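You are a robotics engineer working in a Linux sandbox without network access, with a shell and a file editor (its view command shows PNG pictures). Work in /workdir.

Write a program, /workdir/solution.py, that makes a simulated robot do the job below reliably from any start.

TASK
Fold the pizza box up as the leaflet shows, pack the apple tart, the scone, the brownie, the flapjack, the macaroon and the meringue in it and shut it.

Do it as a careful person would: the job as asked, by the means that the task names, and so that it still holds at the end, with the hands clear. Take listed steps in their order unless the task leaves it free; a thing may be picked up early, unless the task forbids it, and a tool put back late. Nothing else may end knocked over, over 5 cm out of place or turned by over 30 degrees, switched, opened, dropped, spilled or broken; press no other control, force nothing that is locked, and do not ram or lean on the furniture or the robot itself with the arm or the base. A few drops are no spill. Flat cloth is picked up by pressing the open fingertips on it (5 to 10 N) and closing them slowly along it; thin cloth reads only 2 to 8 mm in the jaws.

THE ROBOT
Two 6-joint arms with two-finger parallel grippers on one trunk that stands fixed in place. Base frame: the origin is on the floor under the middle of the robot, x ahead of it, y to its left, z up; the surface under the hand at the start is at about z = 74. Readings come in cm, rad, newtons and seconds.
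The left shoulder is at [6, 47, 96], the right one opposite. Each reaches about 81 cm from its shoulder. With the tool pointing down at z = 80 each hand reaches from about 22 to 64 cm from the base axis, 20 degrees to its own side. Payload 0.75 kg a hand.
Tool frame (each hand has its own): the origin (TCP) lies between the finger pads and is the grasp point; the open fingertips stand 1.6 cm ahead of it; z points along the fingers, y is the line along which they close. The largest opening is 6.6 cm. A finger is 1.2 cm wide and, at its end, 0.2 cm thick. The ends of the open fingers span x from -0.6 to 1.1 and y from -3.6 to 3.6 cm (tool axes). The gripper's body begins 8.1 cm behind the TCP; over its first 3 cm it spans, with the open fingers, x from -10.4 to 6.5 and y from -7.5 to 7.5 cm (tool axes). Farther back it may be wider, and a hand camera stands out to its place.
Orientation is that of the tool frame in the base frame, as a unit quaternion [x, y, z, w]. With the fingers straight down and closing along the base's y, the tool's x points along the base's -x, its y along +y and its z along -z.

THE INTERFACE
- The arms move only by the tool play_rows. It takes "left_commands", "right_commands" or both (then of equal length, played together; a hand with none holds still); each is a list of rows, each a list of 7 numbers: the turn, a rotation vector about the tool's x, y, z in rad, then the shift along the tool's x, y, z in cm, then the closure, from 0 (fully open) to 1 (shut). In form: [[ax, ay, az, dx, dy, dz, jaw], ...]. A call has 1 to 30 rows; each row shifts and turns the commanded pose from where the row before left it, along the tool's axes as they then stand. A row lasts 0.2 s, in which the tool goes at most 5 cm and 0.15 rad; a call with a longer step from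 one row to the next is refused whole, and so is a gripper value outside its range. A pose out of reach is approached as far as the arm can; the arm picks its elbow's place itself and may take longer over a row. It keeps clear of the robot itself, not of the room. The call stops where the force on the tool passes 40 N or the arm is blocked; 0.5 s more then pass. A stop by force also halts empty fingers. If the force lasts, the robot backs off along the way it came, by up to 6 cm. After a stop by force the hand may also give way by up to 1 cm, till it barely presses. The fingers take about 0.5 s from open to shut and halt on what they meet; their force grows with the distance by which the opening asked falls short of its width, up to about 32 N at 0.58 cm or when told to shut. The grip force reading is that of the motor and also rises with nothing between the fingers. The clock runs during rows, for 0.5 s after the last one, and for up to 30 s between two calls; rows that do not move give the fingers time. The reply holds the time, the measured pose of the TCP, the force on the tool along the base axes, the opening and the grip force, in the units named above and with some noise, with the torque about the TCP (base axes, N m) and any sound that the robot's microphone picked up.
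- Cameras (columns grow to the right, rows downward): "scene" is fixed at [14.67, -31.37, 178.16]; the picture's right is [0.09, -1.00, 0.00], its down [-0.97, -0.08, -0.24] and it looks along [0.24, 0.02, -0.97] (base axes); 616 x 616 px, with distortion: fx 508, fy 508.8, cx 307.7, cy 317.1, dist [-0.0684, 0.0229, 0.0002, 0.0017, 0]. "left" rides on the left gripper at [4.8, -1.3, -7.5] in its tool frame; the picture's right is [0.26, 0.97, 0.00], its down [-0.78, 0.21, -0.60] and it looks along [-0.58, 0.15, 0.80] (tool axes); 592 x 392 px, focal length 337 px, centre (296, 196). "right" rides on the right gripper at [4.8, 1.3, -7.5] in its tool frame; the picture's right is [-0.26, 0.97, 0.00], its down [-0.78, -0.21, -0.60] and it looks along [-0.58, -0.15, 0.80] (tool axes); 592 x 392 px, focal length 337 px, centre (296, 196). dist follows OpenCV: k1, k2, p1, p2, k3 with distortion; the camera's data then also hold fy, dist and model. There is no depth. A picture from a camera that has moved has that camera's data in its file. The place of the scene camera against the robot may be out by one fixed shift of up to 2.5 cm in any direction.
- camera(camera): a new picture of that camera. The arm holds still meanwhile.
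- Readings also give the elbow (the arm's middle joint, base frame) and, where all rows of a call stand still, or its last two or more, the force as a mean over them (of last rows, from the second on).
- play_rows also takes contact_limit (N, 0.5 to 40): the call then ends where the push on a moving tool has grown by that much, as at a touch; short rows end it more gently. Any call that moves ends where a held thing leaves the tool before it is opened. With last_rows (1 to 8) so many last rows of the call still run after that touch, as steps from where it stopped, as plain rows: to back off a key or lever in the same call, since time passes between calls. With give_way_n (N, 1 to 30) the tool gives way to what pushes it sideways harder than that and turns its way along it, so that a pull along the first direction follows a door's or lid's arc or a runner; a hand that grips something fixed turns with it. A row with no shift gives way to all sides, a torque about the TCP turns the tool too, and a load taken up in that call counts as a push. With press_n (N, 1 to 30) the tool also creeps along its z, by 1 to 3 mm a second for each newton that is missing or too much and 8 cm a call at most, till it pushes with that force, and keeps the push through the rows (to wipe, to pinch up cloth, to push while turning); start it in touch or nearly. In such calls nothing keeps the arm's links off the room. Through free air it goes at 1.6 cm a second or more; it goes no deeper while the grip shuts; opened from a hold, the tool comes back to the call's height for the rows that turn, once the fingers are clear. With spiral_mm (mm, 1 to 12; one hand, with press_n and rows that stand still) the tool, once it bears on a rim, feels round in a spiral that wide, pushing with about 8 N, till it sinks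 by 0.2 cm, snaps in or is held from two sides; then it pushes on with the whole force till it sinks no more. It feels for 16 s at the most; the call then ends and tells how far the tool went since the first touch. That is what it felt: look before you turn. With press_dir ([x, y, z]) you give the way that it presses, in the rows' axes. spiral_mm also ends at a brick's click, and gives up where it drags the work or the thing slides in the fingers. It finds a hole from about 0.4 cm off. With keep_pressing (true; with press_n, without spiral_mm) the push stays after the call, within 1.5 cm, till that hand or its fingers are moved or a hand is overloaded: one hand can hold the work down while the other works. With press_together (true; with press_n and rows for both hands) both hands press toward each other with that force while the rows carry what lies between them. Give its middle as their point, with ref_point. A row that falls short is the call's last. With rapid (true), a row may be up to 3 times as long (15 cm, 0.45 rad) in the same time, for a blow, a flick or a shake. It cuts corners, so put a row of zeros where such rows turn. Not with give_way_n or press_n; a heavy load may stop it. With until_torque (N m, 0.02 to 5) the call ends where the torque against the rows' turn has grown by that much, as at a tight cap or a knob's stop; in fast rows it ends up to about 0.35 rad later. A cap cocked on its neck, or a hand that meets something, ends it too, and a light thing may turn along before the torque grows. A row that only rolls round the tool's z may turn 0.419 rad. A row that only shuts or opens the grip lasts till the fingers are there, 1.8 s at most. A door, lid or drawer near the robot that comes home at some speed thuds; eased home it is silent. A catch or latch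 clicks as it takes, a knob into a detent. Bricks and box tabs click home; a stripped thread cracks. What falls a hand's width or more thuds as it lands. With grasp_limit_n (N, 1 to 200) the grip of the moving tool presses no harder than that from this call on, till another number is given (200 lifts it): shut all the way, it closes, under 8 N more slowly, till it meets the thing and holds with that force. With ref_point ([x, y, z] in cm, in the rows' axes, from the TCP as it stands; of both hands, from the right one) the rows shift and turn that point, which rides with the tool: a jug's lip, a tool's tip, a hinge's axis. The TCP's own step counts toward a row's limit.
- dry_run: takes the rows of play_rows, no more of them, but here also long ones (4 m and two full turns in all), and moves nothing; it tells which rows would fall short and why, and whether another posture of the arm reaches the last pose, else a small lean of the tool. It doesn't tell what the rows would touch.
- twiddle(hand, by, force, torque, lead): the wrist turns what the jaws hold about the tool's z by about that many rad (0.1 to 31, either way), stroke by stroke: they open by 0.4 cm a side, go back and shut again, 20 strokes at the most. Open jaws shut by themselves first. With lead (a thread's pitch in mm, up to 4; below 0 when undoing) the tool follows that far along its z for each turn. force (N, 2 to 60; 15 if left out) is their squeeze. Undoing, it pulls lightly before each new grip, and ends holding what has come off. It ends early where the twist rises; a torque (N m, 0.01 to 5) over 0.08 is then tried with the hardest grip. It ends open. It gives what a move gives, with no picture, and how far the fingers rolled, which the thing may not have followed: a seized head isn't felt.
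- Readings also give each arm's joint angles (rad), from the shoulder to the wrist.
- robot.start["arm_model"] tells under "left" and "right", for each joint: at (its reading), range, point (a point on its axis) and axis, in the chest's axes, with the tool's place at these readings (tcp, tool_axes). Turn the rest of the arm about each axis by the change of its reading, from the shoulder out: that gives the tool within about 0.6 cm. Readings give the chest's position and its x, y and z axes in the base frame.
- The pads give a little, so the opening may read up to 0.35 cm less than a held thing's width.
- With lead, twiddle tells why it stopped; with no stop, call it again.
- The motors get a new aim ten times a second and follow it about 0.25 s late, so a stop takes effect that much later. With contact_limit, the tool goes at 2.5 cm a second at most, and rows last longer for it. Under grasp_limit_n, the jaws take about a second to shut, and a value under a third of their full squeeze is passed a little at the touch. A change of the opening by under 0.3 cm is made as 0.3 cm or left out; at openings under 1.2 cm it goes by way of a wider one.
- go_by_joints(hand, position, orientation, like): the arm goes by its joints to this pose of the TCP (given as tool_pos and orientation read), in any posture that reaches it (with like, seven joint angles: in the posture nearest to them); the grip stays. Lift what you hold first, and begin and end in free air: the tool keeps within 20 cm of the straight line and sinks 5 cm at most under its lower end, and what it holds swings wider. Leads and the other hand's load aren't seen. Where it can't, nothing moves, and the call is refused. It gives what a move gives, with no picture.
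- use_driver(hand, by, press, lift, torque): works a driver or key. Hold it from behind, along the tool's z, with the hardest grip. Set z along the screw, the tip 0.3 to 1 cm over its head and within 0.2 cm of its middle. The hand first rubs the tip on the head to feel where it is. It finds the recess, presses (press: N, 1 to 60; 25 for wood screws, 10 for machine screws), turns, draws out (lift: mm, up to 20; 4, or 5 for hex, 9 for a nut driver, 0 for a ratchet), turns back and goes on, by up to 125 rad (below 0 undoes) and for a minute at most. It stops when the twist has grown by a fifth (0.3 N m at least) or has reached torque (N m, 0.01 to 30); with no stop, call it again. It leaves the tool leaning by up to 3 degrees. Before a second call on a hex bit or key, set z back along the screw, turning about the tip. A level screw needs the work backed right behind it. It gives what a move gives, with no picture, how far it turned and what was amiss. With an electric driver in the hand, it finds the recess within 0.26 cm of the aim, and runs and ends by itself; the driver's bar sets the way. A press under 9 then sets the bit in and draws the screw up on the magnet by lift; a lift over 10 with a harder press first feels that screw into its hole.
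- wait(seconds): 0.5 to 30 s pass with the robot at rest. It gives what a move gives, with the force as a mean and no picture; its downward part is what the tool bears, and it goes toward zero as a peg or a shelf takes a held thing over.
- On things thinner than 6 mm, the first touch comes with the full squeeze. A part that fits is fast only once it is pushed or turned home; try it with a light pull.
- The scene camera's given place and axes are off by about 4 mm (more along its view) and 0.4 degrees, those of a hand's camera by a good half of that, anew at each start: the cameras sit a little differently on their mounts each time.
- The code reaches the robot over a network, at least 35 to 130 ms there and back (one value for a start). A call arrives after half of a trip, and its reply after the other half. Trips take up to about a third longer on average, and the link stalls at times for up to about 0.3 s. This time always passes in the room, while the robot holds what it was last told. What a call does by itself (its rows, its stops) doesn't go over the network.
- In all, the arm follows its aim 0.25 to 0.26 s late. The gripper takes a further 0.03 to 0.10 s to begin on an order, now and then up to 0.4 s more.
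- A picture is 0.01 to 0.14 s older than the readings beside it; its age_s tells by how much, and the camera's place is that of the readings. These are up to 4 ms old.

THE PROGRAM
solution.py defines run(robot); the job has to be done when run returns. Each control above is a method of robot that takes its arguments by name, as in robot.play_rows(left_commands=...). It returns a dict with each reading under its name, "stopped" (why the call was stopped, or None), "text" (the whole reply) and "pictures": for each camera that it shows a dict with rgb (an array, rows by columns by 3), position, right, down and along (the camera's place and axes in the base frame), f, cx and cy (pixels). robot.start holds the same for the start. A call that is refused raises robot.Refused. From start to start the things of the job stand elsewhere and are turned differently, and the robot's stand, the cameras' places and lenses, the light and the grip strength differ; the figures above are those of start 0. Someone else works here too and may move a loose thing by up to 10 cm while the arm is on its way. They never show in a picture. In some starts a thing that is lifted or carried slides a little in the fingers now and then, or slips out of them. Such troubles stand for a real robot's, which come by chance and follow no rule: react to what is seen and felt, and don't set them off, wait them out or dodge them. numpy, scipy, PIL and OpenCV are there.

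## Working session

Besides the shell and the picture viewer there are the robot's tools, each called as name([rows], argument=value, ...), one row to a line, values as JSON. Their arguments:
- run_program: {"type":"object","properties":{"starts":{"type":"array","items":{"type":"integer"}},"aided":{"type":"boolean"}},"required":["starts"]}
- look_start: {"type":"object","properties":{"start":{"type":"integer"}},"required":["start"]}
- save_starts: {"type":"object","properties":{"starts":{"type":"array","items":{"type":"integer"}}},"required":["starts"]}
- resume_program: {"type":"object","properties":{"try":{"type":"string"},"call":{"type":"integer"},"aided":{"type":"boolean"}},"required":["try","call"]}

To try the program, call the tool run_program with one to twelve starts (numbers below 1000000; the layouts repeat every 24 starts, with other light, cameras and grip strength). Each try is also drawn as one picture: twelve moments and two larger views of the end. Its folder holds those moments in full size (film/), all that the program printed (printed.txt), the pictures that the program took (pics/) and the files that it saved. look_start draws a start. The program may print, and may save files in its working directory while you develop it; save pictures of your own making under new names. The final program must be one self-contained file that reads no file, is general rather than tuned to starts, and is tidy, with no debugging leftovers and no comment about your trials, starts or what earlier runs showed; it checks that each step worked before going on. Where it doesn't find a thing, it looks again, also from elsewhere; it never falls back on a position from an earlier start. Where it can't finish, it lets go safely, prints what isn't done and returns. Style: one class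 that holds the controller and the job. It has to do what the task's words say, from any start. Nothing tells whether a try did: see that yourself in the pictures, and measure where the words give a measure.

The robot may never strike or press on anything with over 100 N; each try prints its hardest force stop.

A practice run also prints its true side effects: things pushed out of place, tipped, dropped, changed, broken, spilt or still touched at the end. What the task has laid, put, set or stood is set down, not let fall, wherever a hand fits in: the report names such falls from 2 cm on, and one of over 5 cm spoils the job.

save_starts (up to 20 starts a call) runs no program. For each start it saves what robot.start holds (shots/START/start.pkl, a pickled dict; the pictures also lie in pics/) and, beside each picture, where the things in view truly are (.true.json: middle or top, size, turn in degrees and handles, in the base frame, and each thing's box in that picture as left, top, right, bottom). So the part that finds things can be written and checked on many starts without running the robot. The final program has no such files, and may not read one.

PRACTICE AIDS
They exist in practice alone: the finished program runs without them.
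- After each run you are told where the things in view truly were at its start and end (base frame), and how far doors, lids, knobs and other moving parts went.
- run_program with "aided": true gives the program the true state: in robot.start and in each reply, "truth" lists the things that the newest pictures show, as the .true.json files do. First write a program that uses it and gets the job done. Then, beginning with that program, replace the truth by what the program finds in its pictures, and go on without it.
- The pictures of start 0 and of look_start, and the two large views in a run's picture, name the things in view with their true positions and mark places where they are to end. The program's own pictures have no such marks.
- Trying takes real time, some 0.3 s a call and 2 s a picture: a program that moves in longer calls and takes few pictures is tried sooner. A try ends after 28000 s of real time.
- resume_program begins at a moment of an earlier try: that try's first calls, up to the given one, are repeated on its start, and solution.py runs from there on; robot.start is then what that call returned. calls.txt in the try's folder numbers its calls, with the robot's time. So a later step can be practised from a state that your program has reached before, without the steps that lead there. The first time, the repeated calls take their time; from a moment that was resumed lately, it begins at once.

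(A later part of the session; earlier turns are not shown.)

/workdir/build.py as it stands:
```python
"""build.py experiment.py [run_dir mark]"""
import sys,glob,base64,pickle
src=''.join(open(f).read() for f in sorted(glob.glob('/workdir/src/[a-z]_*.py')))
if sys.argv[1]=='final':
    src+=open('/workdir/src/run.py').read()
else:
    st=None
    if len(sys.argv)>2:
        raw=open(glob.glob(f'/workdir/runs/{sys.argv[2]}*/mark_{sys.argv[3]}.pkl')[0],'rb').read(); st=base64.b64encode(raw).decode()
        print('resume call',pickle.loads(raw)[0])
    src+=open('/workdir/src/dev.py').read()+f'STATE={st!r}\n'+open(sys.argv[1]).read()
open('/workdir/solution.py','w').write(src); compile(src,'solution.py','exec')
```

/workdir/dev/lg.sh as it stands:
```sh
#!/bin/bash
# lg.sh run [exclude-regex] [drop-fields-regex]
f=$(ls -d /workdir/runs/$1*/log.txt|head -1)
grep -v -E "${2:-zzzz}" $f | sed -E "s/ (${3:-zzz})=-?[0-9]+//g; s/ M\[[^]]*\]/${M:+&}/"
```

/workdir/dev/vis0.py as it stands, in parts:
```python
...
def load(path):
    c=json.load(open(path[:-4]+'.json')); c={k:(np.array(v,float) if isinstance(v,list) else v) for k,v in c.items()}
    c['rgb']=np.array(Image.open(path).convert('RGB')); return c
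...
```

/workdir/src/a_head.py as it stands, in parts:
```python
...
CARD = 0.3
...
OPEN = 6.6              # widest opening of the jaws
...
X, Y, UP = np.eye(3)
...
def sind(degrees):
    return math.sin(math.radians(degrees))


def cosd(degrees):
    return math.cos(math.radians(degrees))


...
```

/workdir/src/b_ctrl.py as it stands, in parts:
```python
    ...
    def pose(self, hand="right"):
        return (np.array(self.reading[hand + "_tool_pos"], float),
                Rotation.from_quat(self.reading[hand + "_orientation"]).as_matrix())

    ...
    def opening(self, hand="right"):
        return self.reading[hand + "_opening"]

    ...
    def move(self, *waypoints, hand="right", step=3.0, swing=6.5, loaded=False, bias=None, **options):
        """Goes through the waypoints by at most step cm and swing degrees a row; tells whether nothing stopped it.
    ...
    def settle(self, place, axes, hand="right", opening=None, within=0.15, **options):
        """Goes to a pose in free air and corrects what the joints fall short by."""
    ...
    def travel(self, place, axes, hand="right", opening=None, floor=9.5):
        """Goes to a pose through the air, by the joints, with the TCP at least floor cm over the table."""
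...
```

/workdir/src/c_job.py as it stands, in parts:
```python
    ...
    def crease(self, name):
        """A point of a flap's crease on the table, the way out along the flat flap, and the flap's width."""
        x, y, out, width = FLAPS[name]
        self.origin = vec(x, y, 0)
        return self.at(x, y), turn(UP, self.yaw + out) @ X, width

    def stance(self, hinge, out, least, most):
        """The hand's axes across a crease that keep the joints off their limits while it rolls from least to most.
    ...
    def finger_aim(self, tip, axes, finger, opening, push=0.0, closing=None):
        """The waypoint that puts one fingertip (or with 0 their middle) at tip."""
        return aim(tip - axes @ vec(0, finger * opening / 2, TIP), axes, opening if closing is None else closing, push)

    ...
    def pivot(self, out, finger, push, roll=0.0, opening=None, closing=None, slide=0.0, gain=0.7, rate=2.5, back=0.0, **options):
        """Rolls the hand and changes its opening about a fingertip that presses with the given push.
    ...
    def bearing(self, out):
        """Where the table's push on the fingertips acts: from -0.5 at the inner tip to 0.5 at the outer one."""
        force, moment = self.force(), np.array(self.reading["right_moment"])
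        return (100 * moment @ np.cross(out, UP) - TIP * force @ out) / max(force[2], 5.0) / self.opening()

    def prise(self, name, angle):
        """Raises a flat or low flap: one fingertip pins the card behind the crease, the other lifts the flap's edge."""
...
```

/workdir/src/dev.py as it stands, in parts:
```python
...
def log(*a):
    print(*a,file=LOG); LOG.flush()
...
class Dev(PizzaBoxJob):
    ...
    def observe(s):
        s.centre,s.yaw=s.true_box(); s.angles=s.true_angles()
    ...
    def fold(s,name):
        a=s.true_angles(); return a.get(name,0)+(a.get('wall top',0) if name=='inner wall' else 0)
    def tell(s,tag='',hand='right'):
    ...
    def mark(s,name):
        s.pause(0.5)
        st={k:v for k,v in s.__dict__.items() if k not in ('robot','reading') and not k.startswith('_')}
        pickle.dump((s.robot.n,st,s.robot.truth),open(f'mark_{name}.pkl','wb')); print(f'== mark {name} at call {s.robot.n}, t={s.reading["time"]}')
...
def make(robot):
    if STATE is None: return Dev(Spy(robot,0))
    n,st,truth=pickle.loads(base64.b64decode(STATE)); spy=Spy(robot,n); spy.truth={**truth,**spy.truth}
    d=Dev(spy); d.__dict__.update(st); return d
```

View /workdir/tmp/m.png

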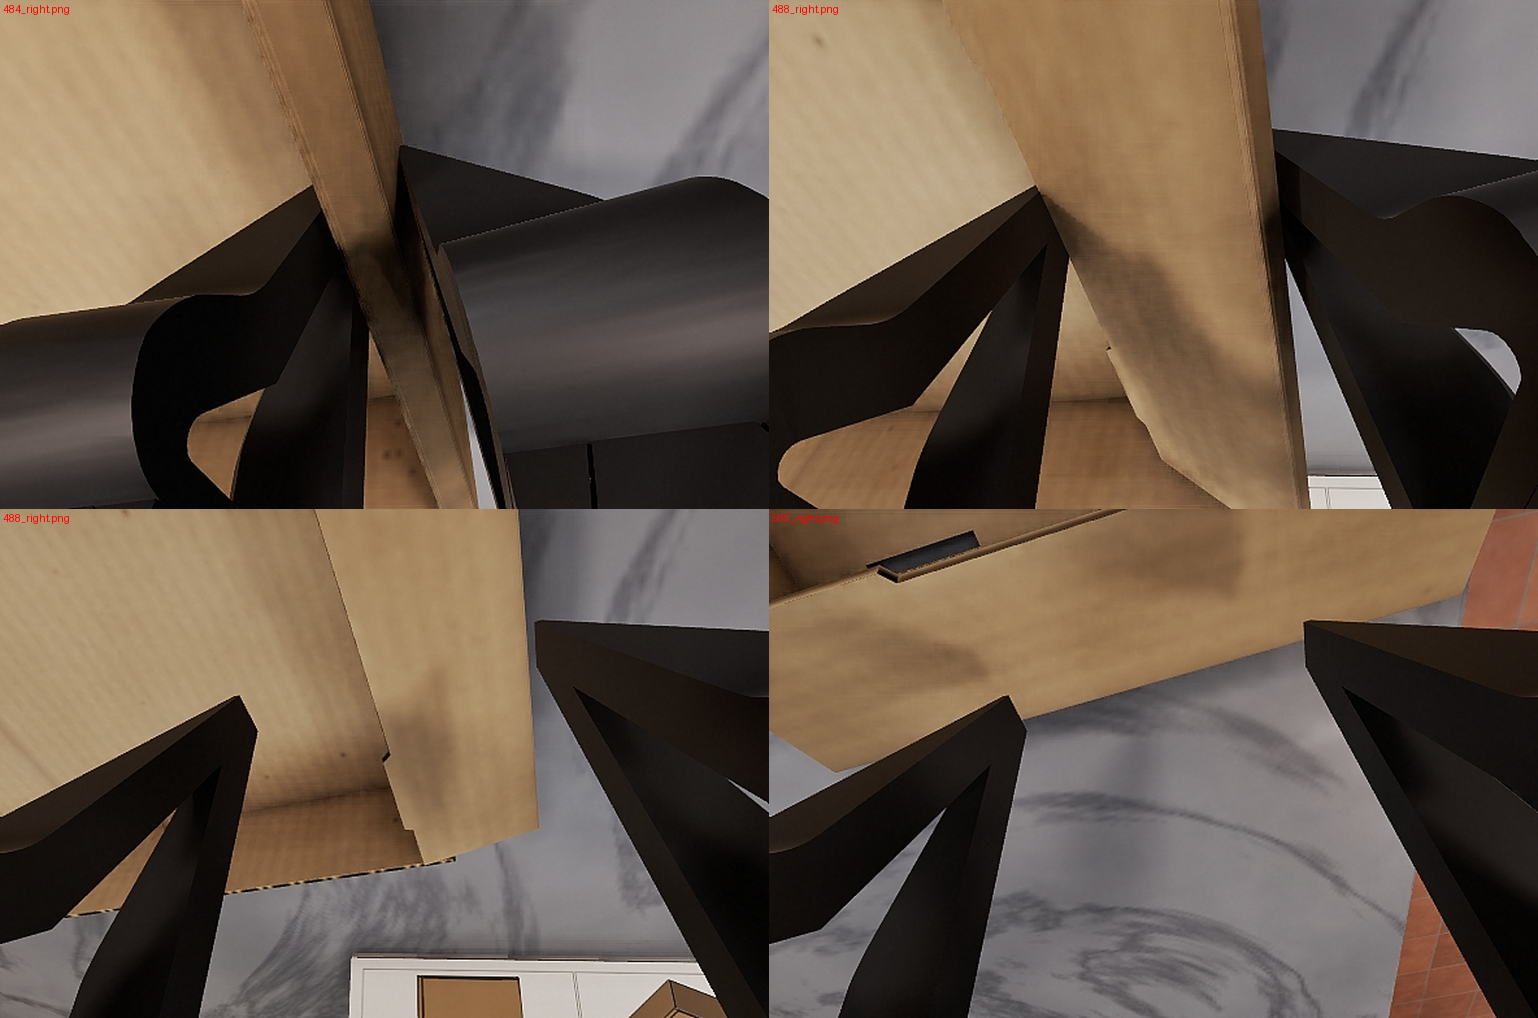

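```bash
cd /workdir; dev/lg.sh 034 zzz "Rs|Ls|Lfe|Rfe" | head -40; dev/lg.sh 035 zzz "Rs|Ls|Lfe|Rfe" | head -45; python3 - <<'E'
import json,glob
f=sorted(glob.glob('/workdir/shots/9/**/*scene*.true.json',recursive=True))[0]
for t in json.load(open(f))['things']:
    if 'pizza' in t['name']: print(t)
E
```

```text
185 touch: op 6.58/0 F[-3 -1 6] [0.1 0.4 0.9][0.1 -6.2 0.1] box 42.5,-42.9,181.6
186 slid: op 6.61/0 F[4 7 7] [0.1 0.4 0.8][0.1 -6.1 0.1] box 42.5,-42.9,181.6
194 level -1.0 b -0.32: op 6.58/0 F[1 13 29] [0.1 0.9 0.2][0.1 -5.7 0.1] box 42.5,-42.9,181.6
196 pinch b -0.57: op 6.36/19 F[0 12 28] [0.1 0.9 0.2][0.1 -5.4 0.1] box 42.5,-42.9,181.6
197 rolled -0: op 6.36/19 F[0 12 29] [0.1 0.9 0.2][0.1 -5.4 0.3] box 42.5,-42.9,181.6 Wt=2
198 rolled 1: op 6.36/18 F[-1 11 29] [0. 0.9 0.2][0. -5.5 0.4] box 42.5,-42.9,181.8 Wt=2 Iw=2
199 rolled 3: op 6.33/18 F[-1 11 30] [0. 0.9 0.2][-0. -5.4 0.6] box 42.5,-42.9,181.8 Wt=3 Iw=3
200 rolled 5: op 6.33/18 F[-2 11 30] [-0. 0.9 0.2][-0. -5.4 0.9] box 42.5,-42.9,181.8 Wt=5 Iw=5
201 rolled 7: op 6.30/17 F[1 12 27] [-0.1 0.9 0.3][-0.1 -5.3 1.2] box 42.5,-42.9,181.8 Wt=6 Iw=6
202 rolled 10: op 6.27/19 F[-1 11 30] [-0.1 1. 0.3][-0.1 -5.2 1.5] box 42.5,-42.9,181.8 Wt=8 Iw=8
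203 rolled 13: op 6.24/18 F[0 11 28] [-0.1 1. 0.4][-0.2 -5. 1.9] box 42.5,-42.9,181.8 Wt=10 Iw=11
204 rolled 17: op 6.22/17 F[-2 10 29] [-0.2 1.1 0.4][-0.2 -4.8 2.3] box 42.5,-42.9,181.8 Wt=12 Iw=13
205 rolled 22: op 6.16/11 F[-2 10 23] [-0.2 1.2 0.4][-0.3 -4.5 2.8] box 42.5,-42.9,181.8 Wt=15 Iw=17
206 rolled 27: op 6.08/9 F[-1 9 21] [-0.3 1.2 0.5][-0.3 -4.2 3.3] box 42.5,-42.9,181.8 Wt=15 Iw=24
207 rolled 33: op 5.94/7 F[0 9 20] [-0.3 1.3 0.5][-0.3 -3.6 3.8] box 42.5,-42.9,181.7 Wt=14 Iw=33
208 rolled 39: op 5.77/6 F[-1 7 20] [-0.4 1.4 0.5][-0.3 -3.1 4.2] box 42.5,-42.9,181.7 Wt=12 Iw=43
209 rolled 45: op 5.63/5 F[1 8 17] [-0.4 1.4 0.4][-0.4 -2.5 4.5] box 42.5,-42.9,181.7 Wt=11 Iw=52
210 rolled 48: op 5.54/6 F[0 8 16] [-0.4 1.4 0.4][-0.4 -2.2 4.6] box 42.5,-43.0,181.4 Wt=10 Iw=57
213 off: op 6.47/0 F[-1 0 -2] [-0.1 1.3 4. ][-0.1 -5.1 4.8] box 42.4,-43.3,181.3 Iw=26
-- inner wall 26.3
219 down: op 6.47/0 F[3 1 11] [0.1 0.7 0.3][0.1 -5.8 0.3] box 42.4,-43.3,181.3 Iw=26
220 half: op 1.62/2 F[1 2 16] [0.1 -0.1 0.3][0.1 -1.7 0.3] box 42.4,-43.4,181.3 Wt=12 Iw=61
221 closed: op 0.70/12 F[-1 -1 11] [0.1 -0.2 0.3][0.1 -0.9 0.3] box 42.5,-43.3,181.4 Wt=12 Iw=73
222 rolled: op 0.20/32 F[1 -1 4] [-0.3 -0.3 0.6][-0.3 -0.5 0.7] box 42.9,-43.0,183.3 Wt=16 Iw=92
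226 off: op 3.53/0 F[-1 0 -3] [0.2 -0.5 6.2][0.1 -4.1 6.2] box 42.8,-43.8,182.7 Wt=5 Iw=51
-- inner wall 55.800000000000004
228 astride: op 5.04/0 F[0 0 1] [-0.3 0.4 2.8][-0.3 -4.5 1.7] box 42.8,-43.8,182.7 Wt=5 Iw=51
229 gripped: op 0.17/32 F[4 4 0] [-0.2 -1.2 2.3][-0.2 -1.4 2.3] box 43.2,-44.0,183.8 Wt=7 Iw=69
230 bent 142.0: op 0.20/33 F[-2 -1 4] [-0.9 1.6 1.7][-0.9 1.5 1.9] box 42.8,-43.7,185.8 Wt=13 Iw=128
231 upright: op 4.23/0 F[-3 0 1] [-0.1 3.1 1. ][-0.3 -1.1 0.9] box 43.0,-47.4,185.6 Wt=6 Iw=74
232 pressed 157: op 4.23/0 F[-1 0 -1] [-0.4 2.7 1. ][-0.6 -1.5 0.9] box 43.0,-47.5,185.6 Wt=6 Iw=69
233 pressed 171: op 4.23/0 F[0 0 -2] [-0.8 2.3 1. ][-1. -1.9 1. ] box 43.0,-47.5,185.5 Wt=6 Iw=66
234 pressed 186: op 4.23/0 F[3 2 -2] [-1. 2.4 1. ][-1.2 -1.9 1. ] box 43.1,-47.6,185.5 Wt=6 Iw=66
235 held: op 4.23/0 F[3 2 -2] [-1. 2.3 1. ][-1.2 -1.9 1. ] box 43.1,-47.6,185.5 Wt=6 Iw=66
236 off: op 4.23/0 F[0 -1 -3] [-0.8 0.3 7.4][-1. -3.9 7.3] box 43.1,-47.7,185.6 Wt=6 Iw=66
239 astride: op 3.05/0 F[0 1 2] [-1.1 -3.5 2.5][1.9 -3.5 2. ] box 43.1,-47.7,185.6 Wt=6 Iw=66
240 gripped: op 0.17/32 F[0 1 3] [0.4 -3.4 2.2][0.5 -3.4 2.2] box 43.1,-47.7,185.6 Wt=6 Iw=66
241 ear 37: op 0.20/32 F[-2 -1 2] [0. -3.4 2.5][0.2 -3.5 2.5] box 37.1,-52.1,155.5 z74.3 t1 Wt=6 Iw=66
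242 ear 73: op 0.39/32 F[-1 -2 1] [-0.2 -3.3 2.7][0.2 -3.4 2.7] box 31.6,-53.3,130.7 z74.4 t3 Wt=6 Iw=66 Rbe=49
243 ear 110: op 1.18/32 F[11 0 -1] [-0.6 -2.8 3.3][0.3 -3.5 3.4] box 31.4,-54.5,125.4 z74.6 t5 Wt=6 Iw=66 Rbe=56
210 touch: op 6.61/0 F[-1 0 6] [-0.1 0.3 0.9][-0.1 -6.2 0.1] box 42.5,-45.7,181.6
211 slid: op 6.61/0 F[4 7 6] [-0.1 0.4 0.8][-0.1 -6.2 0.1] box 42.5,-45.7,181.6
219 level -1.0 b -0.60: op 6.44/0 F[0 13 34] [-0.3 0.6 0.1][-0.2 -5.9 0. ] box 42.5,-45.7,181.6
221 pinch b -0.50: op 5.99/18 F[-1 12 29] [-0.3 0.6 0.2][-0.3 -5.4 0.1] box 42.5,-45.7,181.6
222 rolled -0: op 5.99/18 F[0 11 27] [-0.3 0.6 0.2][-0.3 -5.4 0.3] box 42.5,-45.7,181.6 Wt=2
223 rolled 1: op 5.99/18 F[0 12 27] [-0.3 0.6 0.3][-0.3 -5.4 0.5] box 42.5,-45.7,181.6 Wt=2 Iw=2
224 rolled 3: op 5.99/18 F[0 12 29] [-0.4 0.6 0.3][-0.3 -5.4 0.6] box 42.5,-45.7,181.6 Wt=3 Iw=3
225 rolled 5: op 5.96/18 F[-1 11 30] [-0.4 0.6 0.3][-0.4 -5.4 0.9] box 42.5,-45.7,181.8 Wt=4 Iw=5
226 rolled 7: op 5.94/17 F[0 11 28] [-0.5 0.6 0.3][-0.5 -5.3 1.1] box 42.5,-45.7,181.8 Wt=6 Iw=6
227 rolled 10: op 5.94/17 F[-1 11 30] [-0.5 0.7 0.3][-0.5 -5.2 1.5] box 42.5,-45.7,181.8 Wt=8 Iw=8
228 rolled 13: op 5.91/15 F[0 11 28] [-0.6 0.7 0.3][-0.6 -5. 1.8] box 42.5,-45.7,181.8 Wt=10 Iw=10
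229 rolled 17: op 5.88/15 F[-2 9 27] [-0.6 0.7 0.4][-0.6 -4.9 2.2] box 42.5,-45.7,181.8 Wt=12 Iw=12
230 rolled 22: op 5.85/13 F[-2 10 24] [-0.6 0.8 0.4][-0.6 -4.6 2.7] box 42.5,-45.7,181.8 Wt=14 Iw=16
231 rolled 27: op 5.77/10 F[0 10 20] [-0.7 0.9 0.4][-0.7 -4.2 3.2] box 42.5,-45.7,181.8 Wt=15 Iw=22
232 rolled 33: op 5.63/8 F[0 9 21] [-0.7 0.9 0.5][-0.7 -3.8 3.6] box 42.5,-45.7,181.8 Wt=14 Iw=31
233 rolled 39: op 5.52/6 F[0 7 20] [-0.8 0.9 0.5][-0.7 -3.3 4. ] box 42.5,-45.7,181.7 Wt=13 Iw=40
234 rolled 45: op 5.38/5 F[1 8 17] [-0.7 0.9 0.5][-0.7 -2.8 4.4] box 42.5,-45.8,181.7 Wt=12 Iw=48
235 rolled 48: op 5.29/5 F[-1 6 19] [-0.7 1. 0.5][-0.7 -2.5 4.5] box 42.5,-45.8,181.7 Wt=10 Iw=53
238 off: op 6.50/0 F[-1 0 -2] [-0.1 1. 4.1][-0.1 -5.4 4.9] box 42.5,-45.9,181.5 Iw=23
-- inner wall 23.9
243 down: op 6.50/0 F[0 0 7] [0.2 1. 0.2][0.3 -5.5 0.2] box 42.5,-45.9,181.5 Iw=23
244 half: op 2.58/30 F[1 12 23] [0.1 -1.8 1. ][0.1 -4.3 1.1] box 42.7,-46.6,182.7 Iw=38
245 closed: op 2.18/30 F[-5 3 19] [0.1 -1.9 1.4][0.1 -4.1 1.4] box 42.7,-46.6,182.7 Iw=42
246 rolled: op 2.02/32 F[-5 -3 18] [-0.1 -1.2 2. ][-0.1 -3.1 2.7] box 43.4,-46.4,182.9 Wt=3 Iw=62
250 off: op 3.47/0 F[0 -1 -2] [0.3 -2.7 8. ][0.4 -6.2 8. ] box 43.4,-47.3,183.2 Iw=34
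-- inner wall 35.699999999999996
256 down: op 6.55/0 F[1 1 14] [0.1 1.1 0.2][0.2 -5.4 0.2] box 43.4,-47.4,183.2 Iw=34
257 half: op 1.93/9 F[3 2 15] [0.1 1. 0.3][0. -0.9 0.3] box 43.4,-47.2,183.3 Wt=12 Iw=71
258 closed: op 0.67/10 F[-1 1 8] [0.1 -0.2 0.3][0.1 -0.8 0.3] box 43.6,-47.7,183.6 Wt=11 Iw=74
259 rolled: op 0.20/32 F[0 0 4] [-0.3 -0.4 0.7][-0.3 -0.6 0.7] box 43.7,-47.7,183.9 Wt=14 Iw=92
263 off: op 3.53/0 F[-1 0 -3] [0.2 -0.7 6. ][0.1 -4.2 6. ] box 43.8,-48.4,185.1 Iw=52
-- inner wall 52.1
265 astride: op 5.01/0 F[1 1 1] [0. 0.1 2.6][0.1 -4.8 1.5] box 43.8,-48.4,185.1 Iw=52
266 gripped: op 0.20/32 F[4 4 2] [0.1 -1.2 2.4][0.1 -1.4 2.3] box 44.4,-48.3,186.0 Wt=2 Iw=74
267 bent 142.0: op 0.17/32 F[-1 -1 4] [-0.5 1.6 1.7][-0.5 1.5 1.9] box 44.3,-48.2,187.7 Wt=7 Iw=134
270 off: op 2.97/0 F[0 0 -2] [0.2 0.6 6.3][0.1 -2.4 6.2] box 44.3,-48.5,186.8 Iw=76
-- -0.1
276 touch: op 6.58/0 F[-3 0 8] [-0.2 -3.6 1.1][-0.4 -10.2 0.4] box 44.7,-52.3,187.5 z74.3 t1 Wt=-4 Iw=6 Fw=-3
277 slid: op 6.61/1 F[2 6 8] [-0.4 -3.6 1.1][-0.4 -10.2 0.3] box 44.7,-52.3,187.5 z74.3 t1 Wt=-4 Iw=6 Fw=-3
287 level 0.9 b 0.25: op 6.61/1 F[-1 12 25] [-0.5 -3.4 0.3][-0.6 -10. 0.4] box 44.7,-52.4,187.5 Wt=-4 Iw=3
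289 pinch b 0.11: op 5.63/8 F[-1 12 27] [-0.6 -3.8 0.2][-0.6 -9.4 0.3] box 44.7,-52.5,187.7
290 rolled -0: op 4.65/0 F[-3 10 35] [-0.6 -4. 0.2][-0.6 -8.6 0.4] box 44.8,-52.6,187.5
293 off: op 6.58/0 F[0 1 -2] [-0.6 -4.3 4.5][-0.7 -10.8 4.7] box 44.8,-53.0,187.4 Iw=22
-- 0.0
298 touch: op 6.58/0 F[-4 -1 8] [-0.3 -0.1 1.2][-0.3 -6.7 0.4] box 44.9,-52.9,187.3 Wt=-3 Iw=4
{'name': 'pizza box', 'centre': [51.5, -33.4, 74.1], 'size': [19.3, 20.3, 0.3], 'yaw': 176.0, 'tilt': 0, 'foot_top_z': [74.0, 74.3], 'box': [236, 175, 380, 311]}
{'name': 'pizza box inside', 'top': [51.5, -33.5, 74.3], 'size': [16.6, 16.6], 'yaw': 176.0}
{'name': 'pizza box right front ear', 'centre': [40.2, -19.8, 74.1], 'handles': [[40.8, -17.6, 74.1]], 'moves': 'turns', 'axis': [1.0, -0.07, 0.0], 'pivot': [40.0, -22.8, 74.1], 'now': -0.0, 'shut_open': [90.0, 0.0]}
{'name': 'pizza box right side', 'centre': [39.4, -32.6, 74.1], 'moves': 'turns', 'axis': [0.07, 1.0, 0.0], 'pivot': [41.9, -32.7, 74.1], 'now': 0.0, 'shut_open': [90.0, 0.0], 'box': [278, 268, 390, 326]}
{'name': 'pizza box wall top', 'centre': [52.6, -17.9, 74.1], 'moves': 'turns', 'axis': [1.0, -0.07, 0.0], 'pivot': [52.5, -18.2, 74.1], 'now': -0.0, 'shut_open': [90.0, 0.0], 'box': [208, 227, 225, 261]}
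{'name': 'pizza box inner wall', 'centre': [52.7, -15.1, 74.1], 'handles': [[52.9, -13.4, 74.1]], 'moves': 'turns', 'axis': [1.0, -0.07, 0.0], 'pivot': [52.6, -17.6, 74.1], 'now': 0.0, 'shut_open': [90.0, 0.0], 'box': [185, 229, 231, 330]}
{'name': 'pizza box front wall', 'centre': [52.4, -20.7, 74.1], 'moves': 'turns', 'axis': [1.0, -0.07, 0.0], 'pivot': [52.2, -23.2, 74.1], 'now': -0.0, 'shut_open': [90.0, 0.0], 'box': [210, 215, 277, 315]}
{'name': 'pizza box right back ear', 'centre': [38.6, -45.2, 74.1], 'handles': [[38.8, -47.3, 74.1]], 'moves': 'turns', 'axis': [-1.0, 0.07, 0.0], 'pivot': [38.7, -42.4, 74.1], 'now': 0.0, 'shut_open': [90.0, 0.0], 'box': [379, 258, 416, 292]}
```

```bash
cd /workdir; cat > tmp/e.py <<'E'
def run(robot):
    d=make(robot); d.observe()
    angle=d.fold('inner wall')
    hinge,out,width=d.crease('strip')
    axes,outer,heel,lean=d.stance(hinge,out,-3,55)
    overhang=0.67+4.86*cosd(angle)+0.15
    inset=min(OPEN-0.5-overhang,1.2); log('inset',inset,'lean',lean,'heel',heel)
    tip=hinge-inset*out+UP*(CARD+heel)
    above=d.finger_aim(tip+UP*(width*sind(angle)+0.8),axes,-outer,OPEN)
    d.travel(above[0]+UP,axes,opening=OPEN); d.settle(*above[:2])
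    d.move(d.finger_aim(tip+0.4*UP,axes,-outer,OPEN),d.finger_aim(tip,axes,-outer,OPEN,5),step=0.8)
    push=-20*UP-4*out
    d.pivot(out,-outer,push,gain=0.9); d.tell('down')
    d.pivot(out,-outer,push,roll=3,opening=4.0,grasp_limit_n=12); d.tell('a')
    d.pivot(out,-outer,push,roll=3,opening=inset+0.9); d.tell('b')
    push=-30*(UP+0.35*out)
    d.pivot(out,-outer,push,gain=0.9); d.tell('c'); d.mark('flat')
    for roll,pinch in ((0,16),(3,20),(3,22),(3,24),(3,26),(3,28),(3,32)):
        d.pivot(out,-outer,push,roll=roll,closing=max(0,d.opening()-0.8),grasp_limit_n=pinch); d.tell(f'pinch {pinch}')
    d.mark('pinched')
    d.robot.camera(camera='right')
E
python3 build.py tmp/e.py 035 prised
```

```text
resume call 239
```

resume_program(try="runs/035_start9", call=239, aided=true)

```text
start 9: the program ran to its end; ended at 464 s after 19 calls; force stops 0; side effects: bake box roll is still touched; bake box inner is still touched; picture: runs/049_start9/film.png
truly, at the start (base frame, cm): pizza box middle [51.5, -33.4, 74.1], turned 176.0 degrees; apple tart middle [40.4, 6.2, 74.9], turned -104.0 degrees; pizza box inside top [51.5, -33.5, 74.3], turned 176.0 degrees; scone middle [38.5, -1.5, 75.2], turned -29.0 degrees; brownie middle [49.2, 6.7, 75.0], turned -88.0 degrees; flapjack middle [49.5, 0.7, 74.9], turned -17.0 degrees; macaroon middle [58.0, 3.3, 75.2], turned -73.0 degrees; meringue middle [53.5, -8.6, 75.2], turned -98.0 degrees; folded green t-shirt middle [45.6, 86.1, 77.0], turned -89.0 degrees; folded blue t-shirt middle [46.1, 86.6, 75.0], turned -91.0 degrees; pizza box right front ear middle [40.2, -19.8, 74.1], turned to -0.0 degrees (shut 90.0, open 0.0); pizza box right side middle [39.4, -32.6, 74.1], turned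 to 0.0 degrees (shut 90.0, open 0.0); pizza box wall top middle [52.6, -17.9, 74.1], turned to -0.0 degrees (shut 90.0, open 0.0); pizza box inner wall middle [52.7, -15.1, 74.1], turned to 0.0 degrees (shut 90.0, open 0.0); pizza box front wall middle [52.4, -20.7, 74.1], turned to -0.0 degrees (shut 90.0, open 0.0); pizza box right back ear middle [38.6, -45.2, 74.1], turned to 0.0 degrees (shut 90.0, open 0.0)
truly, at the end (base frame, cm): pizza box middle [42.8, -47.5, 74.2], turned -177.0 degrees; apple tart middle [40.4, 6.2, 74.9], turned -104.0 degrees; scone middle [38.5, -1.5, 75.2], turned -29.0 degrees; brownie middle [49.2, 6.7, 75.0], turned -88.0 degrees; flapjack middle [49.5, 0.7, 74.9], turned -17.0 degrees; macaroon middle [58.0, 3.3, 75.2], turned -73.0 degrees; meringue middle [53.5, -8.6, 75.2], turned -98.0 degrees; pizza box inner wall middle [41.8, -30.1, 76.1], turned to 51.0 degrees (shut 90.0, open 0.0); pizza box wall top middle [41.9, -32.0, 74.1], turned to 0.3 degrees (shut 90.0, open 0.0); pizza box front wall middle [42.1, -34.8, 74.1], turned to -0.1 degrees (shut 90.0, open 0.0); pizza box right front ear middle [34.9, -37.2, 77.1], turned to 72.3 degrees (shut 90.0, open 0.0); pizza box right side middle [32.7, -48.0, 76.6], turned to 80.4 degrees (shut 90.0, open 0.0); pizza box left side middle [52.8, -46.9, 76.6], turned to 80.3 degrees (shut 90.0, open 0.0); folded green t-shirt middle [45.6, 86.1, 77.0], turned -89.0 degrees; pizza box back wall middle [43.4, -60.1, 74.2], turned to 0.0 degrees (shut 90.0, open 0.0); folded blue t-shirt middle [46.1, 86.6, 75.0], turned -91.0 degrees
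truly, parts that move: pizza box right front ear turns from 90 (shut) to 0 (open) degrees: -0 at the start, -0 to 72.7 on the way, 72.3 at the end; pizza box right side turns from 90 (shut) to 0 (open) degrees: 0 at the start, 0 to 80.4 on the way, 80.4 at the end; pizza box wall top turns from 90 (shut) to 0 (open) degrees: -0 at the start, -0.1 to 0.8 on the way, 0.3 at the end; pizza box inner wall turns from 90 (shut) to 0 (open) degrees: 0 at the start, 0 to 51 on the way, 51 at the end; pizza box front wall turns from 90 (shut) to 0 (open) degrees: -0 at the start, -0.1 to -0 on the way, -0.1 at the end; pizza box right back ear turns from 90 (shut) to 0 (open) degrees: 0 at the start, 0 to 0 on the way, 0 at the end; pizza box left front ear turns from 90 (shut) to 0 (open) degrees: 74.3 at the start, 73.9 to 74.3 on the way, 73.9 at the end; pizza box left side turns from 90 (shut) to 0 (open) degrees: 80.3 at the start, 80.3 to 80.3 on the way, 80.3 at the end
== mark flat at call 249, t=452.7
== mark pinched at call 257, t=463.8
```

```bash
cd /workdir; dev/lg.sh 049 zzz "Rs|Ls|Lfe|Rfe"
```

```text
inset 0.8367257775614769 lean 55.0 heel 0.0
245 down: op 6.44/0 F[4 6 18] [0.1 0.8 0.2][0.1 -5.6 0.2] box 42.5,-45.9,181.5 Iw=23
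246 a: op 5.66/10 F[4 8 16] [0.1 0.9 0.3][0.1 -4.8 0.6] box 42.5,-45.9,181.5 Iw=28
247 b: op 5.35/12 F[1 11 20] [-0. 0.7 0.3][-0.1 -4.6 0.9] box 42.7,-46.6,182.8 Iw=33
248 c: op 5.35/12 F[1 12 27] [-0.1 0.7 0.3][-0.1 -4.6 0.9] box 42.7,-46.6,182.8 Iw=34
250 pinch 16: op 5.32/16 F[-1 11 28] [-0.1 0.7 0.3][-0.1 -4.6 0.9] box 42.7,-46.6,182.8 Iw=34
251 pinch 20: op 5.26/18 F[-1 9 33] [-0.2 0.7 0.3][-0.2 -4.5 1.2] box 42.7,-46.6,183.0 Iw=37
252 pinch 22: op 4.37/4 F[0 9 29] [-0.1 -0.3 0.3][-0.1 -4.5 1.3] box 42.7,-47.2,183.0 Iw=39
253 pinch 24: op 3.98/19 F[-1 10 29] [-0.2 -0.6 0.4][-0.2 -4.4 1.5] box 42.8,-47.5,183.0 Iw=42
254 pinch 26: op 3.98/26 F[0 10 29] [-0.2 -0.6 0.4][-0.2 -4.3 1.7] box 42.8,-47.5,183.0 Iw=45
255 pinch 28: op 3.98/25 F[-1 9 26] [-0.2 -0.5 0.4][-0.2 -4.2 1.9] box 42.8,-47.5,183.0 Iw=48
256 pinch 32: op 3.95/32 F[-1 10 28] [-0.2 -0.5 0.4][-0.2 -4.1 2.1] box 42.8,-47.5,183.0 Iw=51
```

```bash
cd /workdir; python3 - <<'E'
s=open('tmp/e.py').read()
s=s.replace("    angle=d.fold('inner wall')\n","    d.prise('inner wall',d.fold('inner wall')); d.observe(); d.mark('prised2')\n    angle=d.fold('inner wall')\n",1)
s=s.replace("inset=min(OPEN-0.5-overhang,1.2)","inset=min(OPEN-0.5-overhang,1.5)")
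s=s.replace("((0,16),(3,20),(3,22),(3,24),(3,26),(3,28),(3,32))","((0,14),(3,14),(3,16),(3,16),(3,18),(3,20),(3,24))")
open('tmp/e.py','w').write(s)
E
python3 build.py tmp/e.py 035 prised
```

```text
resume call 239
```

resume_program(try="runs/035_start9", call=239, aided=true)

```text
start 9: the program ran to its end; ended at 496 s after 41 calls; force stops 0; side effects: bake box front is still touched; bake box inner is still touched; picture: runs/050_start9/film.png
truly, at the start (base frame, cm): pizza box middle [51.5, -33.4, 74.1], turned 176.0 degrees; apple tart middle [40.4, 6.2, 74.9], turned -104.0 degrees; pizza box inside top [51.5, -33.5, 74.3], turned 176.0 degrees; scone middle [38.5, -1.5, 75.2], turned -29.0 degrees; brownie middle [49.2, 6.7, 75.0], turned -88.0 degrees; flapjack middle [49.5, 0.7, 74.9], turned -17.0 degrees; macaroon middle [58.0, 3.3, 75.2], turned -73.0 degrees; meringue middle [53.5, -8.6, 75.2], turned -98.0 degrees; folded green t-shirt middle [45.6, 86.1, 77.0], turned -89.0 degrees; folded blue t-shirt middle [46.1, 86.6, 75.0], turned -91.0 degrees; pizza box right front ear middle [40.2, -19.8, 74.1], turned to -0.0 degrees (shut 90.0, open 0.0); pizza box right side middle [39.4, -32.6, 74.1], turned to 0.0 degrees (shut 90.0, open 0.0); pizza box wall top middle [52.6, -17.9, 74.1], turned to -0.0 degrees (shut 90.0, open 0.0); pizza box inner wall middle [52.7, -15.1, 74.1], turned to 0.0 degrees (shut 90.0, open 0.0); pizza box front wall middle [52.4, -20.7, 74.1], turned to -0.0 degrees (shut 90.0, open 0.0); pizza box right back ear middle [38.6, -45.2, 74.1], turned to 0.0 degrees (shut 90.0, open 0.0)
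truly, at the end (base frame, cm): pizza box middle [42.5, -47.1, 74.2], turned -178.0 degrees; apple tart middle [40.4, 6.2, 74.9], turned -104.0 degrees; scone middle [38.5, -1.5, 75.2], turned -29.0 degrees; brownie middle [49.2, 6.7, 75.0], turned -88.0 degrees; flapjack middle [49.5, 0.7, 74.9], turned -17.0 degrees; macaroon middle [58.0, 3.3, 75.2], turned -73.0 degrees; meringue middle [53.5, -8.6, 75.2], turned -98.0 degrees; pizza box inner wall middle [42.0, -32.3, 76.8], turned to 82.7 degrees (shut 90.0, open 0.0); pizza box front wall middle [42.1, -34.4, 74.1], turned to -0.1 degrees (shut 90.0, open 0.0); pizza box right front ear middle [34.9, -36.6, 77.1], turned to 72.3 degrees (shut 90.0, open 0.0); pizza box left front ear middle [49.5, -36.2, 77.1], turned to 73.9 degrees (shut 90.0, open 0.0); pizza box right side middle [32.4, -47.4, 76.6], turned to 80.4 degrees (shut 90.0, open 0.0); pizza box left side middle [52.6, -46.8, 76.6], turned to 80.3 degrees (shut 90.0, open 0.0); pizza box back wall middle [42.9, -59.7, 74.2], turned to -0.0 degrees (shut 90.0, open 0.0); folded green t-shirt middle [45.6, 86.1, 77.0], turned -89.0 degrees; pizza box left back ear middle [53.0, -59.4, 76.6], turned to -1.0 degrees (shut 90.0, open 0.0)
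truly, parts that move: pizza box right front ear turns from 90 (shut) to 0 (open) degrees: -0 at the start, -0 to 72.7 on the way, 72.3 at the end; pizza box right side turns from 90 (shut) to 0 (open) degrees: 0 at the start, 0 to 80.4 on the way, 80.4 at the end; pizza box wall top turns from 90 (shut) to 0 (open) degrees: -0 at the start, -0 to 34.9 on the way, 29.6 at the end; pizza box inner wall turns from 90 (shut) to 0 (open) degrees: 0 at the start, 0 to 84.5 on the way, 82.7 at the end; pizza box front wall turns from 90 (shut) to 0 (open) degrees: -0 at the start, -0.1 to -0 on the way, -0.1 at the end; pizza box right back ear turns from 90 (shut) to 0 (open) degrees: 0 at the start, 0 to 0 on the way, 0 at the end; pizza box left front ear turns from 90 (shut) to 0 (open) degrees: 74.3 at the start, 73.9 to 74.3 on the way, 73.9 at the end; pizza box left side turns from 90 (shut) to 0 (open) degrees: 80.3 at the start, 80.3 to 80.3 on the way, 80.3 at the end
== mark prised2 at call 261, t=468.9
== mark flat at call 271, t=483.8
== mark pinched at call 279, t=495.4
```

```bash
cd /workdir; dev/lg.sh 050 zzz "Rs|Ls|Lfe|Rfe"
```

```text
243 touch: op 6.47/0 F[-5 -3 6] [0.1 1.2 0.9][0.1 -5.2 0.1] box 42.5,-45.9,181.5 Iw=23
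244 slid: op 6.55/2 F[2 6 9] [0.1 1.3 0.8][0.1 -5.2 0.1] box 42.5,-45.9,181.5 Iw=23
251 level -1.0 b 0.24: op 6.61/3 F[2 12 24] [-0.1 1.5 0.2][-0. -5.2 0.1] box 42.5,-45.9,181.5 Iw=23
253 pinch b -0.48: op 5.35/2 F[-1 10 24] [-0.2 1.5 0.2][-0.2 -3.9 0.1] box 42.5,-45.9,181.7 Wt=2 Iw=30
254 rolled 3: op 4.56/0 F[-1 7 31] [-0.3 1.5 0.2][-0.3 -3.1 0.5] box 42.5,-45.9,181.7 Wt=8 Iw=41
255 rolled 9: op 3.67/0 F[-1 6 24] [-0.3 1.6 0.3][-0.4 -2.1 0.9] box 42.5,-45.9,181.6 Wt=13 Iw=54
256 rolled 15: op 3.05/0 F[-1 5 22] [-0.4 1.6 0.4][-0.5 -1.3 1.2] box 42.5,-45.9,181.6 Wt=13 Iw=68
257 rolled 21: op 2.41/0 F[-3 4 19] [-0.5 1.7 0.4][-0.6 -0.5 1.3] box 42.5,-45.9,181.6 Wt=13 Iw=82
260 off: op 6.61/0 F[0 -1 -3] [-0.2 1.8 5.5][-0.4 -4.8 6.1] box 42.5,-46.3,181.5 Iw=41
inset 1.5 lean 55.0 heel 0.0
267 down: op 6.55/0 F[2 4 17] [0.4 1.5 0.2][0.4 -5.1 0.2] box 42.5,-46.3,181.5 Iw=41
268 a: op 4.03/1 F[0 3 25] [0.2 1.5 0.3][0.3 -2.5 0.5] box 42.5,-46.3,181.6 Wt=5 Iw=61
269 b: op 2.46/2 F[-1 3 22] [0.2 1.5 0.3][0.2 -0.9 0.5] box 42.5,-46.3,181.4 Wt=11 Iw=78
270 c: op 2.44/2 F[4 11 24] [0.2 1.6 0.3][0.2 -0.9 0.5] box 42.5,-46.3,181.4 Wt=11 Iw=78
272 pinch 14: op 2.30/11 F[-1 9 25] [0.2 1.5 0.3][0.2 -0.8 0.5] box 42.5,-46.3,181.4 Wt=10 Iw=84
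273 pinch 14: op 2.27/12 F[1 10 36] [0.2 1.6 0.3][0.2 -0.6 0.6] box 42.5,-46.3,181.4 Wt=15 Iw=84
274 pinch 16: op 2.21/14 F[-2 8 34] [0.1 1.6 0.3][0.1 -0.5 0.8] box 42.5,-46.3,181.4 Wt=20 Iw=84
275 pinch 16: op 2.16/16 F[-1 9 31] [0.1 1.7 0.4][0.1 -0.4 0.9] box 42.5,-46.3,181.4 Wt=25 Iw=84
276 pinch 18: op 2.07/16 F[-1 10 23] [0.1 1.7 0.4][0.1 -0.3 1. ] box 42.5,-46.3,181.4 Wt=34 Iw=84
277 pinch 20: op 1.74/14 F[0 11 25] [0. 1.4 0.4][0. -0.2 1. ] box 42.5,-46.5,181.7 Wt=35 Iw=82
278 pinch 24: op 0.98/3 F[1 10 26] [0. 0.6 0.4][0. -0.3 0.8] box 42.5,-47.1,181.7 Wt=30 Iw=83
```

```bash
cd /workdir; cat > tmp/e.py <<'E'
def run(robot):
    d=make(robot); d.observe()
    hinge,out,width=d.crease('strip')
    axes,outer,heel,lean=d.stance(hinge,out,-3,55)
    push=-28*(UP+0.35*out)
    for roll,pinch in ((0,13),(3,13),(3,13),(3,13),(3,13),(3,13),(3,13),(3,14),(3,14),(3,15)):
        d.pivot(out,-outer,push,roll=roll,closing=max(0,d.opening()-0.8),grasp_limit_n=pinch); d.tell(f'pinch {pinch} roll {math.degrees(math.asin(outer*d.pose()[1][2,1])):.0f}')
    d.mark('lifted')
    push=-24*(UP+0.1*out)
    for roll,pinch in ((0,18),(0,22),(0,26),(0,32),(0,32),(8,32),(8,32),(8,32)):
        d.pivot(out,-outer,push,roll=roll,closing=max(0,d.opening()-0.7),grasp_limit_n=pinch); d.tell(f'pinch {pinch} roll {math.degrees(math.asin(outer*d.pose()[1][2,1])):.0f}')
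    d.mark('pinched')
    d.robot.camera(camera='right')
E
python3 build.py tmp/e.py 050 flat
```

```text
resume call 271
```

resume_program(try="runs/050_start9", call=271, aided=true)

```text
start 9: the program ran to its end; ended at 513 s after 21 calls; force stops 1, the hardest at 43 N; side effects: bake box inner is still touched; bake box is still touched; picture: runs/051_start9/film.png
truly, at the start (base frame, cm): pizza box middle [51.5, -33.4, 74.1], turned 176.0 degrees; apple tart middle [40.4, 6.2, 74.9], turned -104.0 degrees; pizza box inside top [51.5, -33.5, 74.3], turned 176.0 degrees; scone middle [38.5, -1.5, 75.2], turned -29.0 degrees; brownie middle [49.2, 6.7, 75.0], turned -88.0 degrees; flapjack middle [49.5, 0.7, 74.9], turned -17.0 degrees; macaroon middle [58.0, 3.3, 75.2], turned -73.0 degrees; meringue middle [53.5, -8.6, 75.2], turned -98.0 degrees; folded green t-shirt middle [45.6, 86.1, 77.0], turned -89.0 degrees; folded blue t-shirt middle [46.1, 86.6, 75.0], turned -91.0 degrees; pizza box right front ear middle [40.2, -19.8, 74.1], turned to -0.0 degrees (shut 90.0, open 0.0); pizza box right side middle [39.4, -32.6, 74.1], turned to 0.0 degrees (shut 90.0, open 0.0); pizza box wall top middle [52.6, -17.9, 74.1], turned to -0.0 degrees (shut 90.0, open 0.0); pizza box inner wall middle [52.7, -15.1, 74.1], turned to 0.0 degrees (shut 90.0, open 0.0); pizza box front wall middle [52.4, -20.7, 74.1], turned to -0.0 degrees (shut 90.0, open 0.0); pizza box right back ear middle [38.6, -45.2, 74.1], turned to 0.0 degrees (shut 90.0, open 0.0)
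truly, at the end (base frame, cm): pizza box middle [42.6, -46.7, 74.1], turned -178.0 degrees; apple tart middle [40.4, 6.2, 74.9], turned -104.0 degrees; pizza box inside top [42.6, -46.9, 74.3], turned -178.0 degrees; scone middle [38.5, -1.5, 75.2], turned -29.0 degrees; brownie middle [49.2, 6.7, 75.0], turned -88.0 degrees; flapjack middle [49.5, 0.7, 74.9], turned -17.0 degrees; macaroon middle [58.0, 3.3, 75.2], turned -73.0 degrees; meringue middle [53.5, -8.6, 75.2], turned -98.0 degrees; pizza box inner wall middle [42.1, -32.9, 76.2], turned to 120.5 degrees (shut 90.0, open 0.0); pizza box front wall middle [42.2, -34.0, 74.3], turned to 3.7 degrees (shut 90.0, open 0.0); pizza box right front ear middle [35.0, -36.3, 77.1], turned to 74.1 degrees (shut 90.0, open 0.0); pizza box left front ear middle [49.5, -35.9, 77.1], turned to 74.2 degrees (shut 90.0, open 0.0); pizza box right side middle [32.5, -47.0, 76.6], turned to 80.3 degrees (shut 90.0, open 0.0); pizza box left side middle [52.6, -46.4, 76.6], turned to 80.3 degrees (shut 90.0, open 0.0); pizza box back wall middle [43.0, -59.4, 74.1], turned to 0.0 degrees (shut 90.0, open 0.0); pizza box left back ear middle [53.1, -59.0, 76.6], turned to -1.0 degrees (shut 90.0, open 0.0)
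truly, parts that move: pizza box right front ear turns from 90 (shut) to 0 (open) degrees: -0 at the start, -0 to 74.1 on the way, 74.1 at the end; pizza box right side turns from 90 (shut) to 0 (open) degrees: 0 at the start, 0 to 80.4 on the way, 80.3 at the end; pizza box wall top turns from 90 (shut) to 0 (open) degrees: -0 at the start, -0 to 37.9 on the way, 19 at the end; pizza box inner wall turns from 90 (shut) to 0 (open) degrees: 0 at the start, 0 to 136 on the way, 120.5 at the end; pizza box front wall turns from 90 (shut) to 0 (open) degrees: -0 at the start, -3.6 to 4 on the way, 3.7 at the end; pizza box right back ear turns from 90 (shut) to 0 (open) degrees: 0 at the start, 0 to 0 on the way, 0 at the end; pizza box left front ear turns from 90 (shut) to 0 (open) degrees: 74.3 at the start, 74.2 to 74.3 on the way, 74.2 at the end; pizza box left side turns from 90 (shut) to 0 (open) degrees: 80.3 at the start, 80.3 to 80.3 on the way, 80.3 at the end
== mark lifted at call 282, t=499.9
== mark pinched at call 291, t=512.6
```

```bash
cd /workdir; dev/lg.sh 051 zzz "Rs|Ls|Lfe|Rfe"
```

```text
272 pinch 13 roll 6: op 2.30/11 F[-1 8 25] [0.2 1.5 0.3][0.2 -0.7 0.6] box 42.5,-46.3,181.4 Wt=10 Iw=84
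273 pinch 13 roll 9: op 2.27/10 F[2 9 32] [0.1 1.6 0.3][0.2 -0.7 0.7] box 42.5,-46.3,181.4 Wt=15 Iw=84
274 pinch 13 roll 12: op 2.24/12 F[-1 8 31] [0.1 1.6 0.3][0.1 -0.6 0.8] box 42.5,-46.3,181.4 Wt=18 Iw=84
275 pinch 13 roll 15: op 2.21/10 F[-2 8 30] [0.1 1.6 0.4][0.1 -0.5 0.9] box 42.5,-46.3,181.4 Wt=22 Iw=84
276 pinch 13 roll 17: op 2.16/12 F[-2 9 23] [0.1 1.7 0.4][0.1 -0.4 1. ] box 42.5,-46.3,181.4 Wt=26 Iw=84
277 pinch 13 roll 20: op 2.04/11 F[0 10 24] [0. 1.8 0.4][0. -0.1 1.1] box 42.5,-46.3,181.4 Wt=31 Iw=87
278 pinch 13 roll 24: op 1.85/10 F[0 9 27] [0. 1.8 0.4][0. 0.1 1.1] box 42.5,-46.3,181.4 Wt=38 Iw=96
279 pinch 14 roll 26: op 1.62/11 F[1 10 25] [0. 1.7 0.4][-0. 0.3 1.1] box 42.5,-46.3,181.4 Wt=35 Iw=106
280 pinch 14 roll 30: op 1.43/12 F[1 10 25] [0. 1.6 0.4][-0. 0.3 1.1] box 42.5,-46.3,181.4 Wt=34 Iw=108
281 pinch 15 roll 33: op 1.09/12 F[2 12 24] [-0. 1.2 0.4][-0.1 0.3 1. ] box 42.5,-46.4,181.4 Wt=24 Iw=117
283 pinch 18 roll 33: op 0.59/12 F[0 9 25] [-0. 0.6 0.6][-0. 0.1 0.9] box 42.5,-46.7,181.9 Wt=9 Iw=125
284 pinch 22 roll 33: op 0.25/16 F[1 6 26] [-0. 0.2 0.7][-0. 0. 0.9] box 42.5,-46.7,181.9 z74.3 t0 Wt=4 Iw=125 Fw=-3
285 pinch 26 roll 33: op 0.20/32 F[0 5 24] [-0. 0.2 0.8][-0. 0. 0.9] box 42.5,-46.7,181.9 z74.3 t0 Wt=4 Iw=123 Fw=-4
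286 pinch 32 roll 33: op 0.20/32 F[1 3 25] [-0. 0.2 0.8][-0. 0. 0.9] box 42.5,-46.7,181.9 z74.3 t0 Wt=4 Iw=123 Fw=-4
287 pinch 32 roll 33: op 0.20/32 F[-1 3 23] [-0. 0.2 0.8][-0. 0. 0.9] box 42.5,-46.7,181.9 z74.3 t0 Wt=4 Iw=123 Fw=-4
288 pinch 32 roll 41: op 0.20/32 F[0 3 21] [-0.1 0.3 0.7][-0.1 0.1 0.8] box 42.5,-46.7,181.9 z74.3 t1 Wt=6 Iw=128 Fw=-3
289 pinch 32 roll 49: op 0.20/32 F[0 2 22] [-0.1 0.4 0.6][-0.1 0.2 0.7] box 42.5,-46.7,181.9 z74.3 t1 Wt=6 Iw=136 Fw=-3
  [290] STOP row 5: the force on the tool passed its limit at 43 N (the readings ar
290 pinch 32 roll 54: op 0.20/32 F[-3 -2 8] [-0.1 0.4 1.1][-0.1 0.3 1.3] box 42.6,-46.7,181.7 Wt=19 Iw=120 Fw=4
```

```bash
cd /workdir; cat > tmp/e.py <<'E'
def run(robot):
    d=make(robot); d.observe()
    angle=d.fold('inner wall')
    hinge,out,width=d.crease('strip')
    axes,outer,heel,lean=d.stance(hinge,out,-8,55)
    def say(t): d.tell(f'{t} roll {math.degrees(math.asin(outer*d.pose()[1][2,1])):.0f} b {d.bearing(out):.2f}')
    overhang=0.67+4.86*cosd(angle)+0.15
    inset=min(OPEN-0.4-overhang,3); log('inset',inset,'lean',lean,'heel',heel)
    tip=hinge-inset*out+UP*(CARD+heel)
    above=d.finger_aim(tip+UP*(width*sind(angle)+0.8),axes,-outer,OPEN)
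    d.travel(above[0]+UP,axes,opening=OPEN); d.settle(*above[:2])
    d.move(d.finger_aim(tip+0.4*UP,axes,-outer,OPEN),d.finger_aim(tip,axes,-outer,OPEN,5),step=0.8)
    push=-20*UP-4*out
    d.pivot(out,-outer,push,gain=0.9); say('down')
    d.pivot(out,-outer,push,roll=-1,opening=4.2,grasp_limit_n=12); say('a')
    d.pivot(out,-outer,push,roll=-3,opening=inset+1.0); say('b')
    push=-28*(UP+0.35*out)
    d.pivot(out,-outer,push,gain=0.9); say('c'); d.mark('flat')
    for roll,pinch in ((0,14),(2,15),(2,15),(2,15),(2,15),(2,15),(2,15),(2,15),(2,15),(2,16),(2,16),(2,16)):
        d.pivot(out,-outer,push,roll=roll,closing=max(0,d.opening()-0.8),grasp_limit_n=pinch); say(f'pinch {pinch}')
    d.mark('lifted')
    d.robot.camera(camera='right')
E
python3 build.py tmp/e.py 050 prised2
```

```text
resume call 261
```

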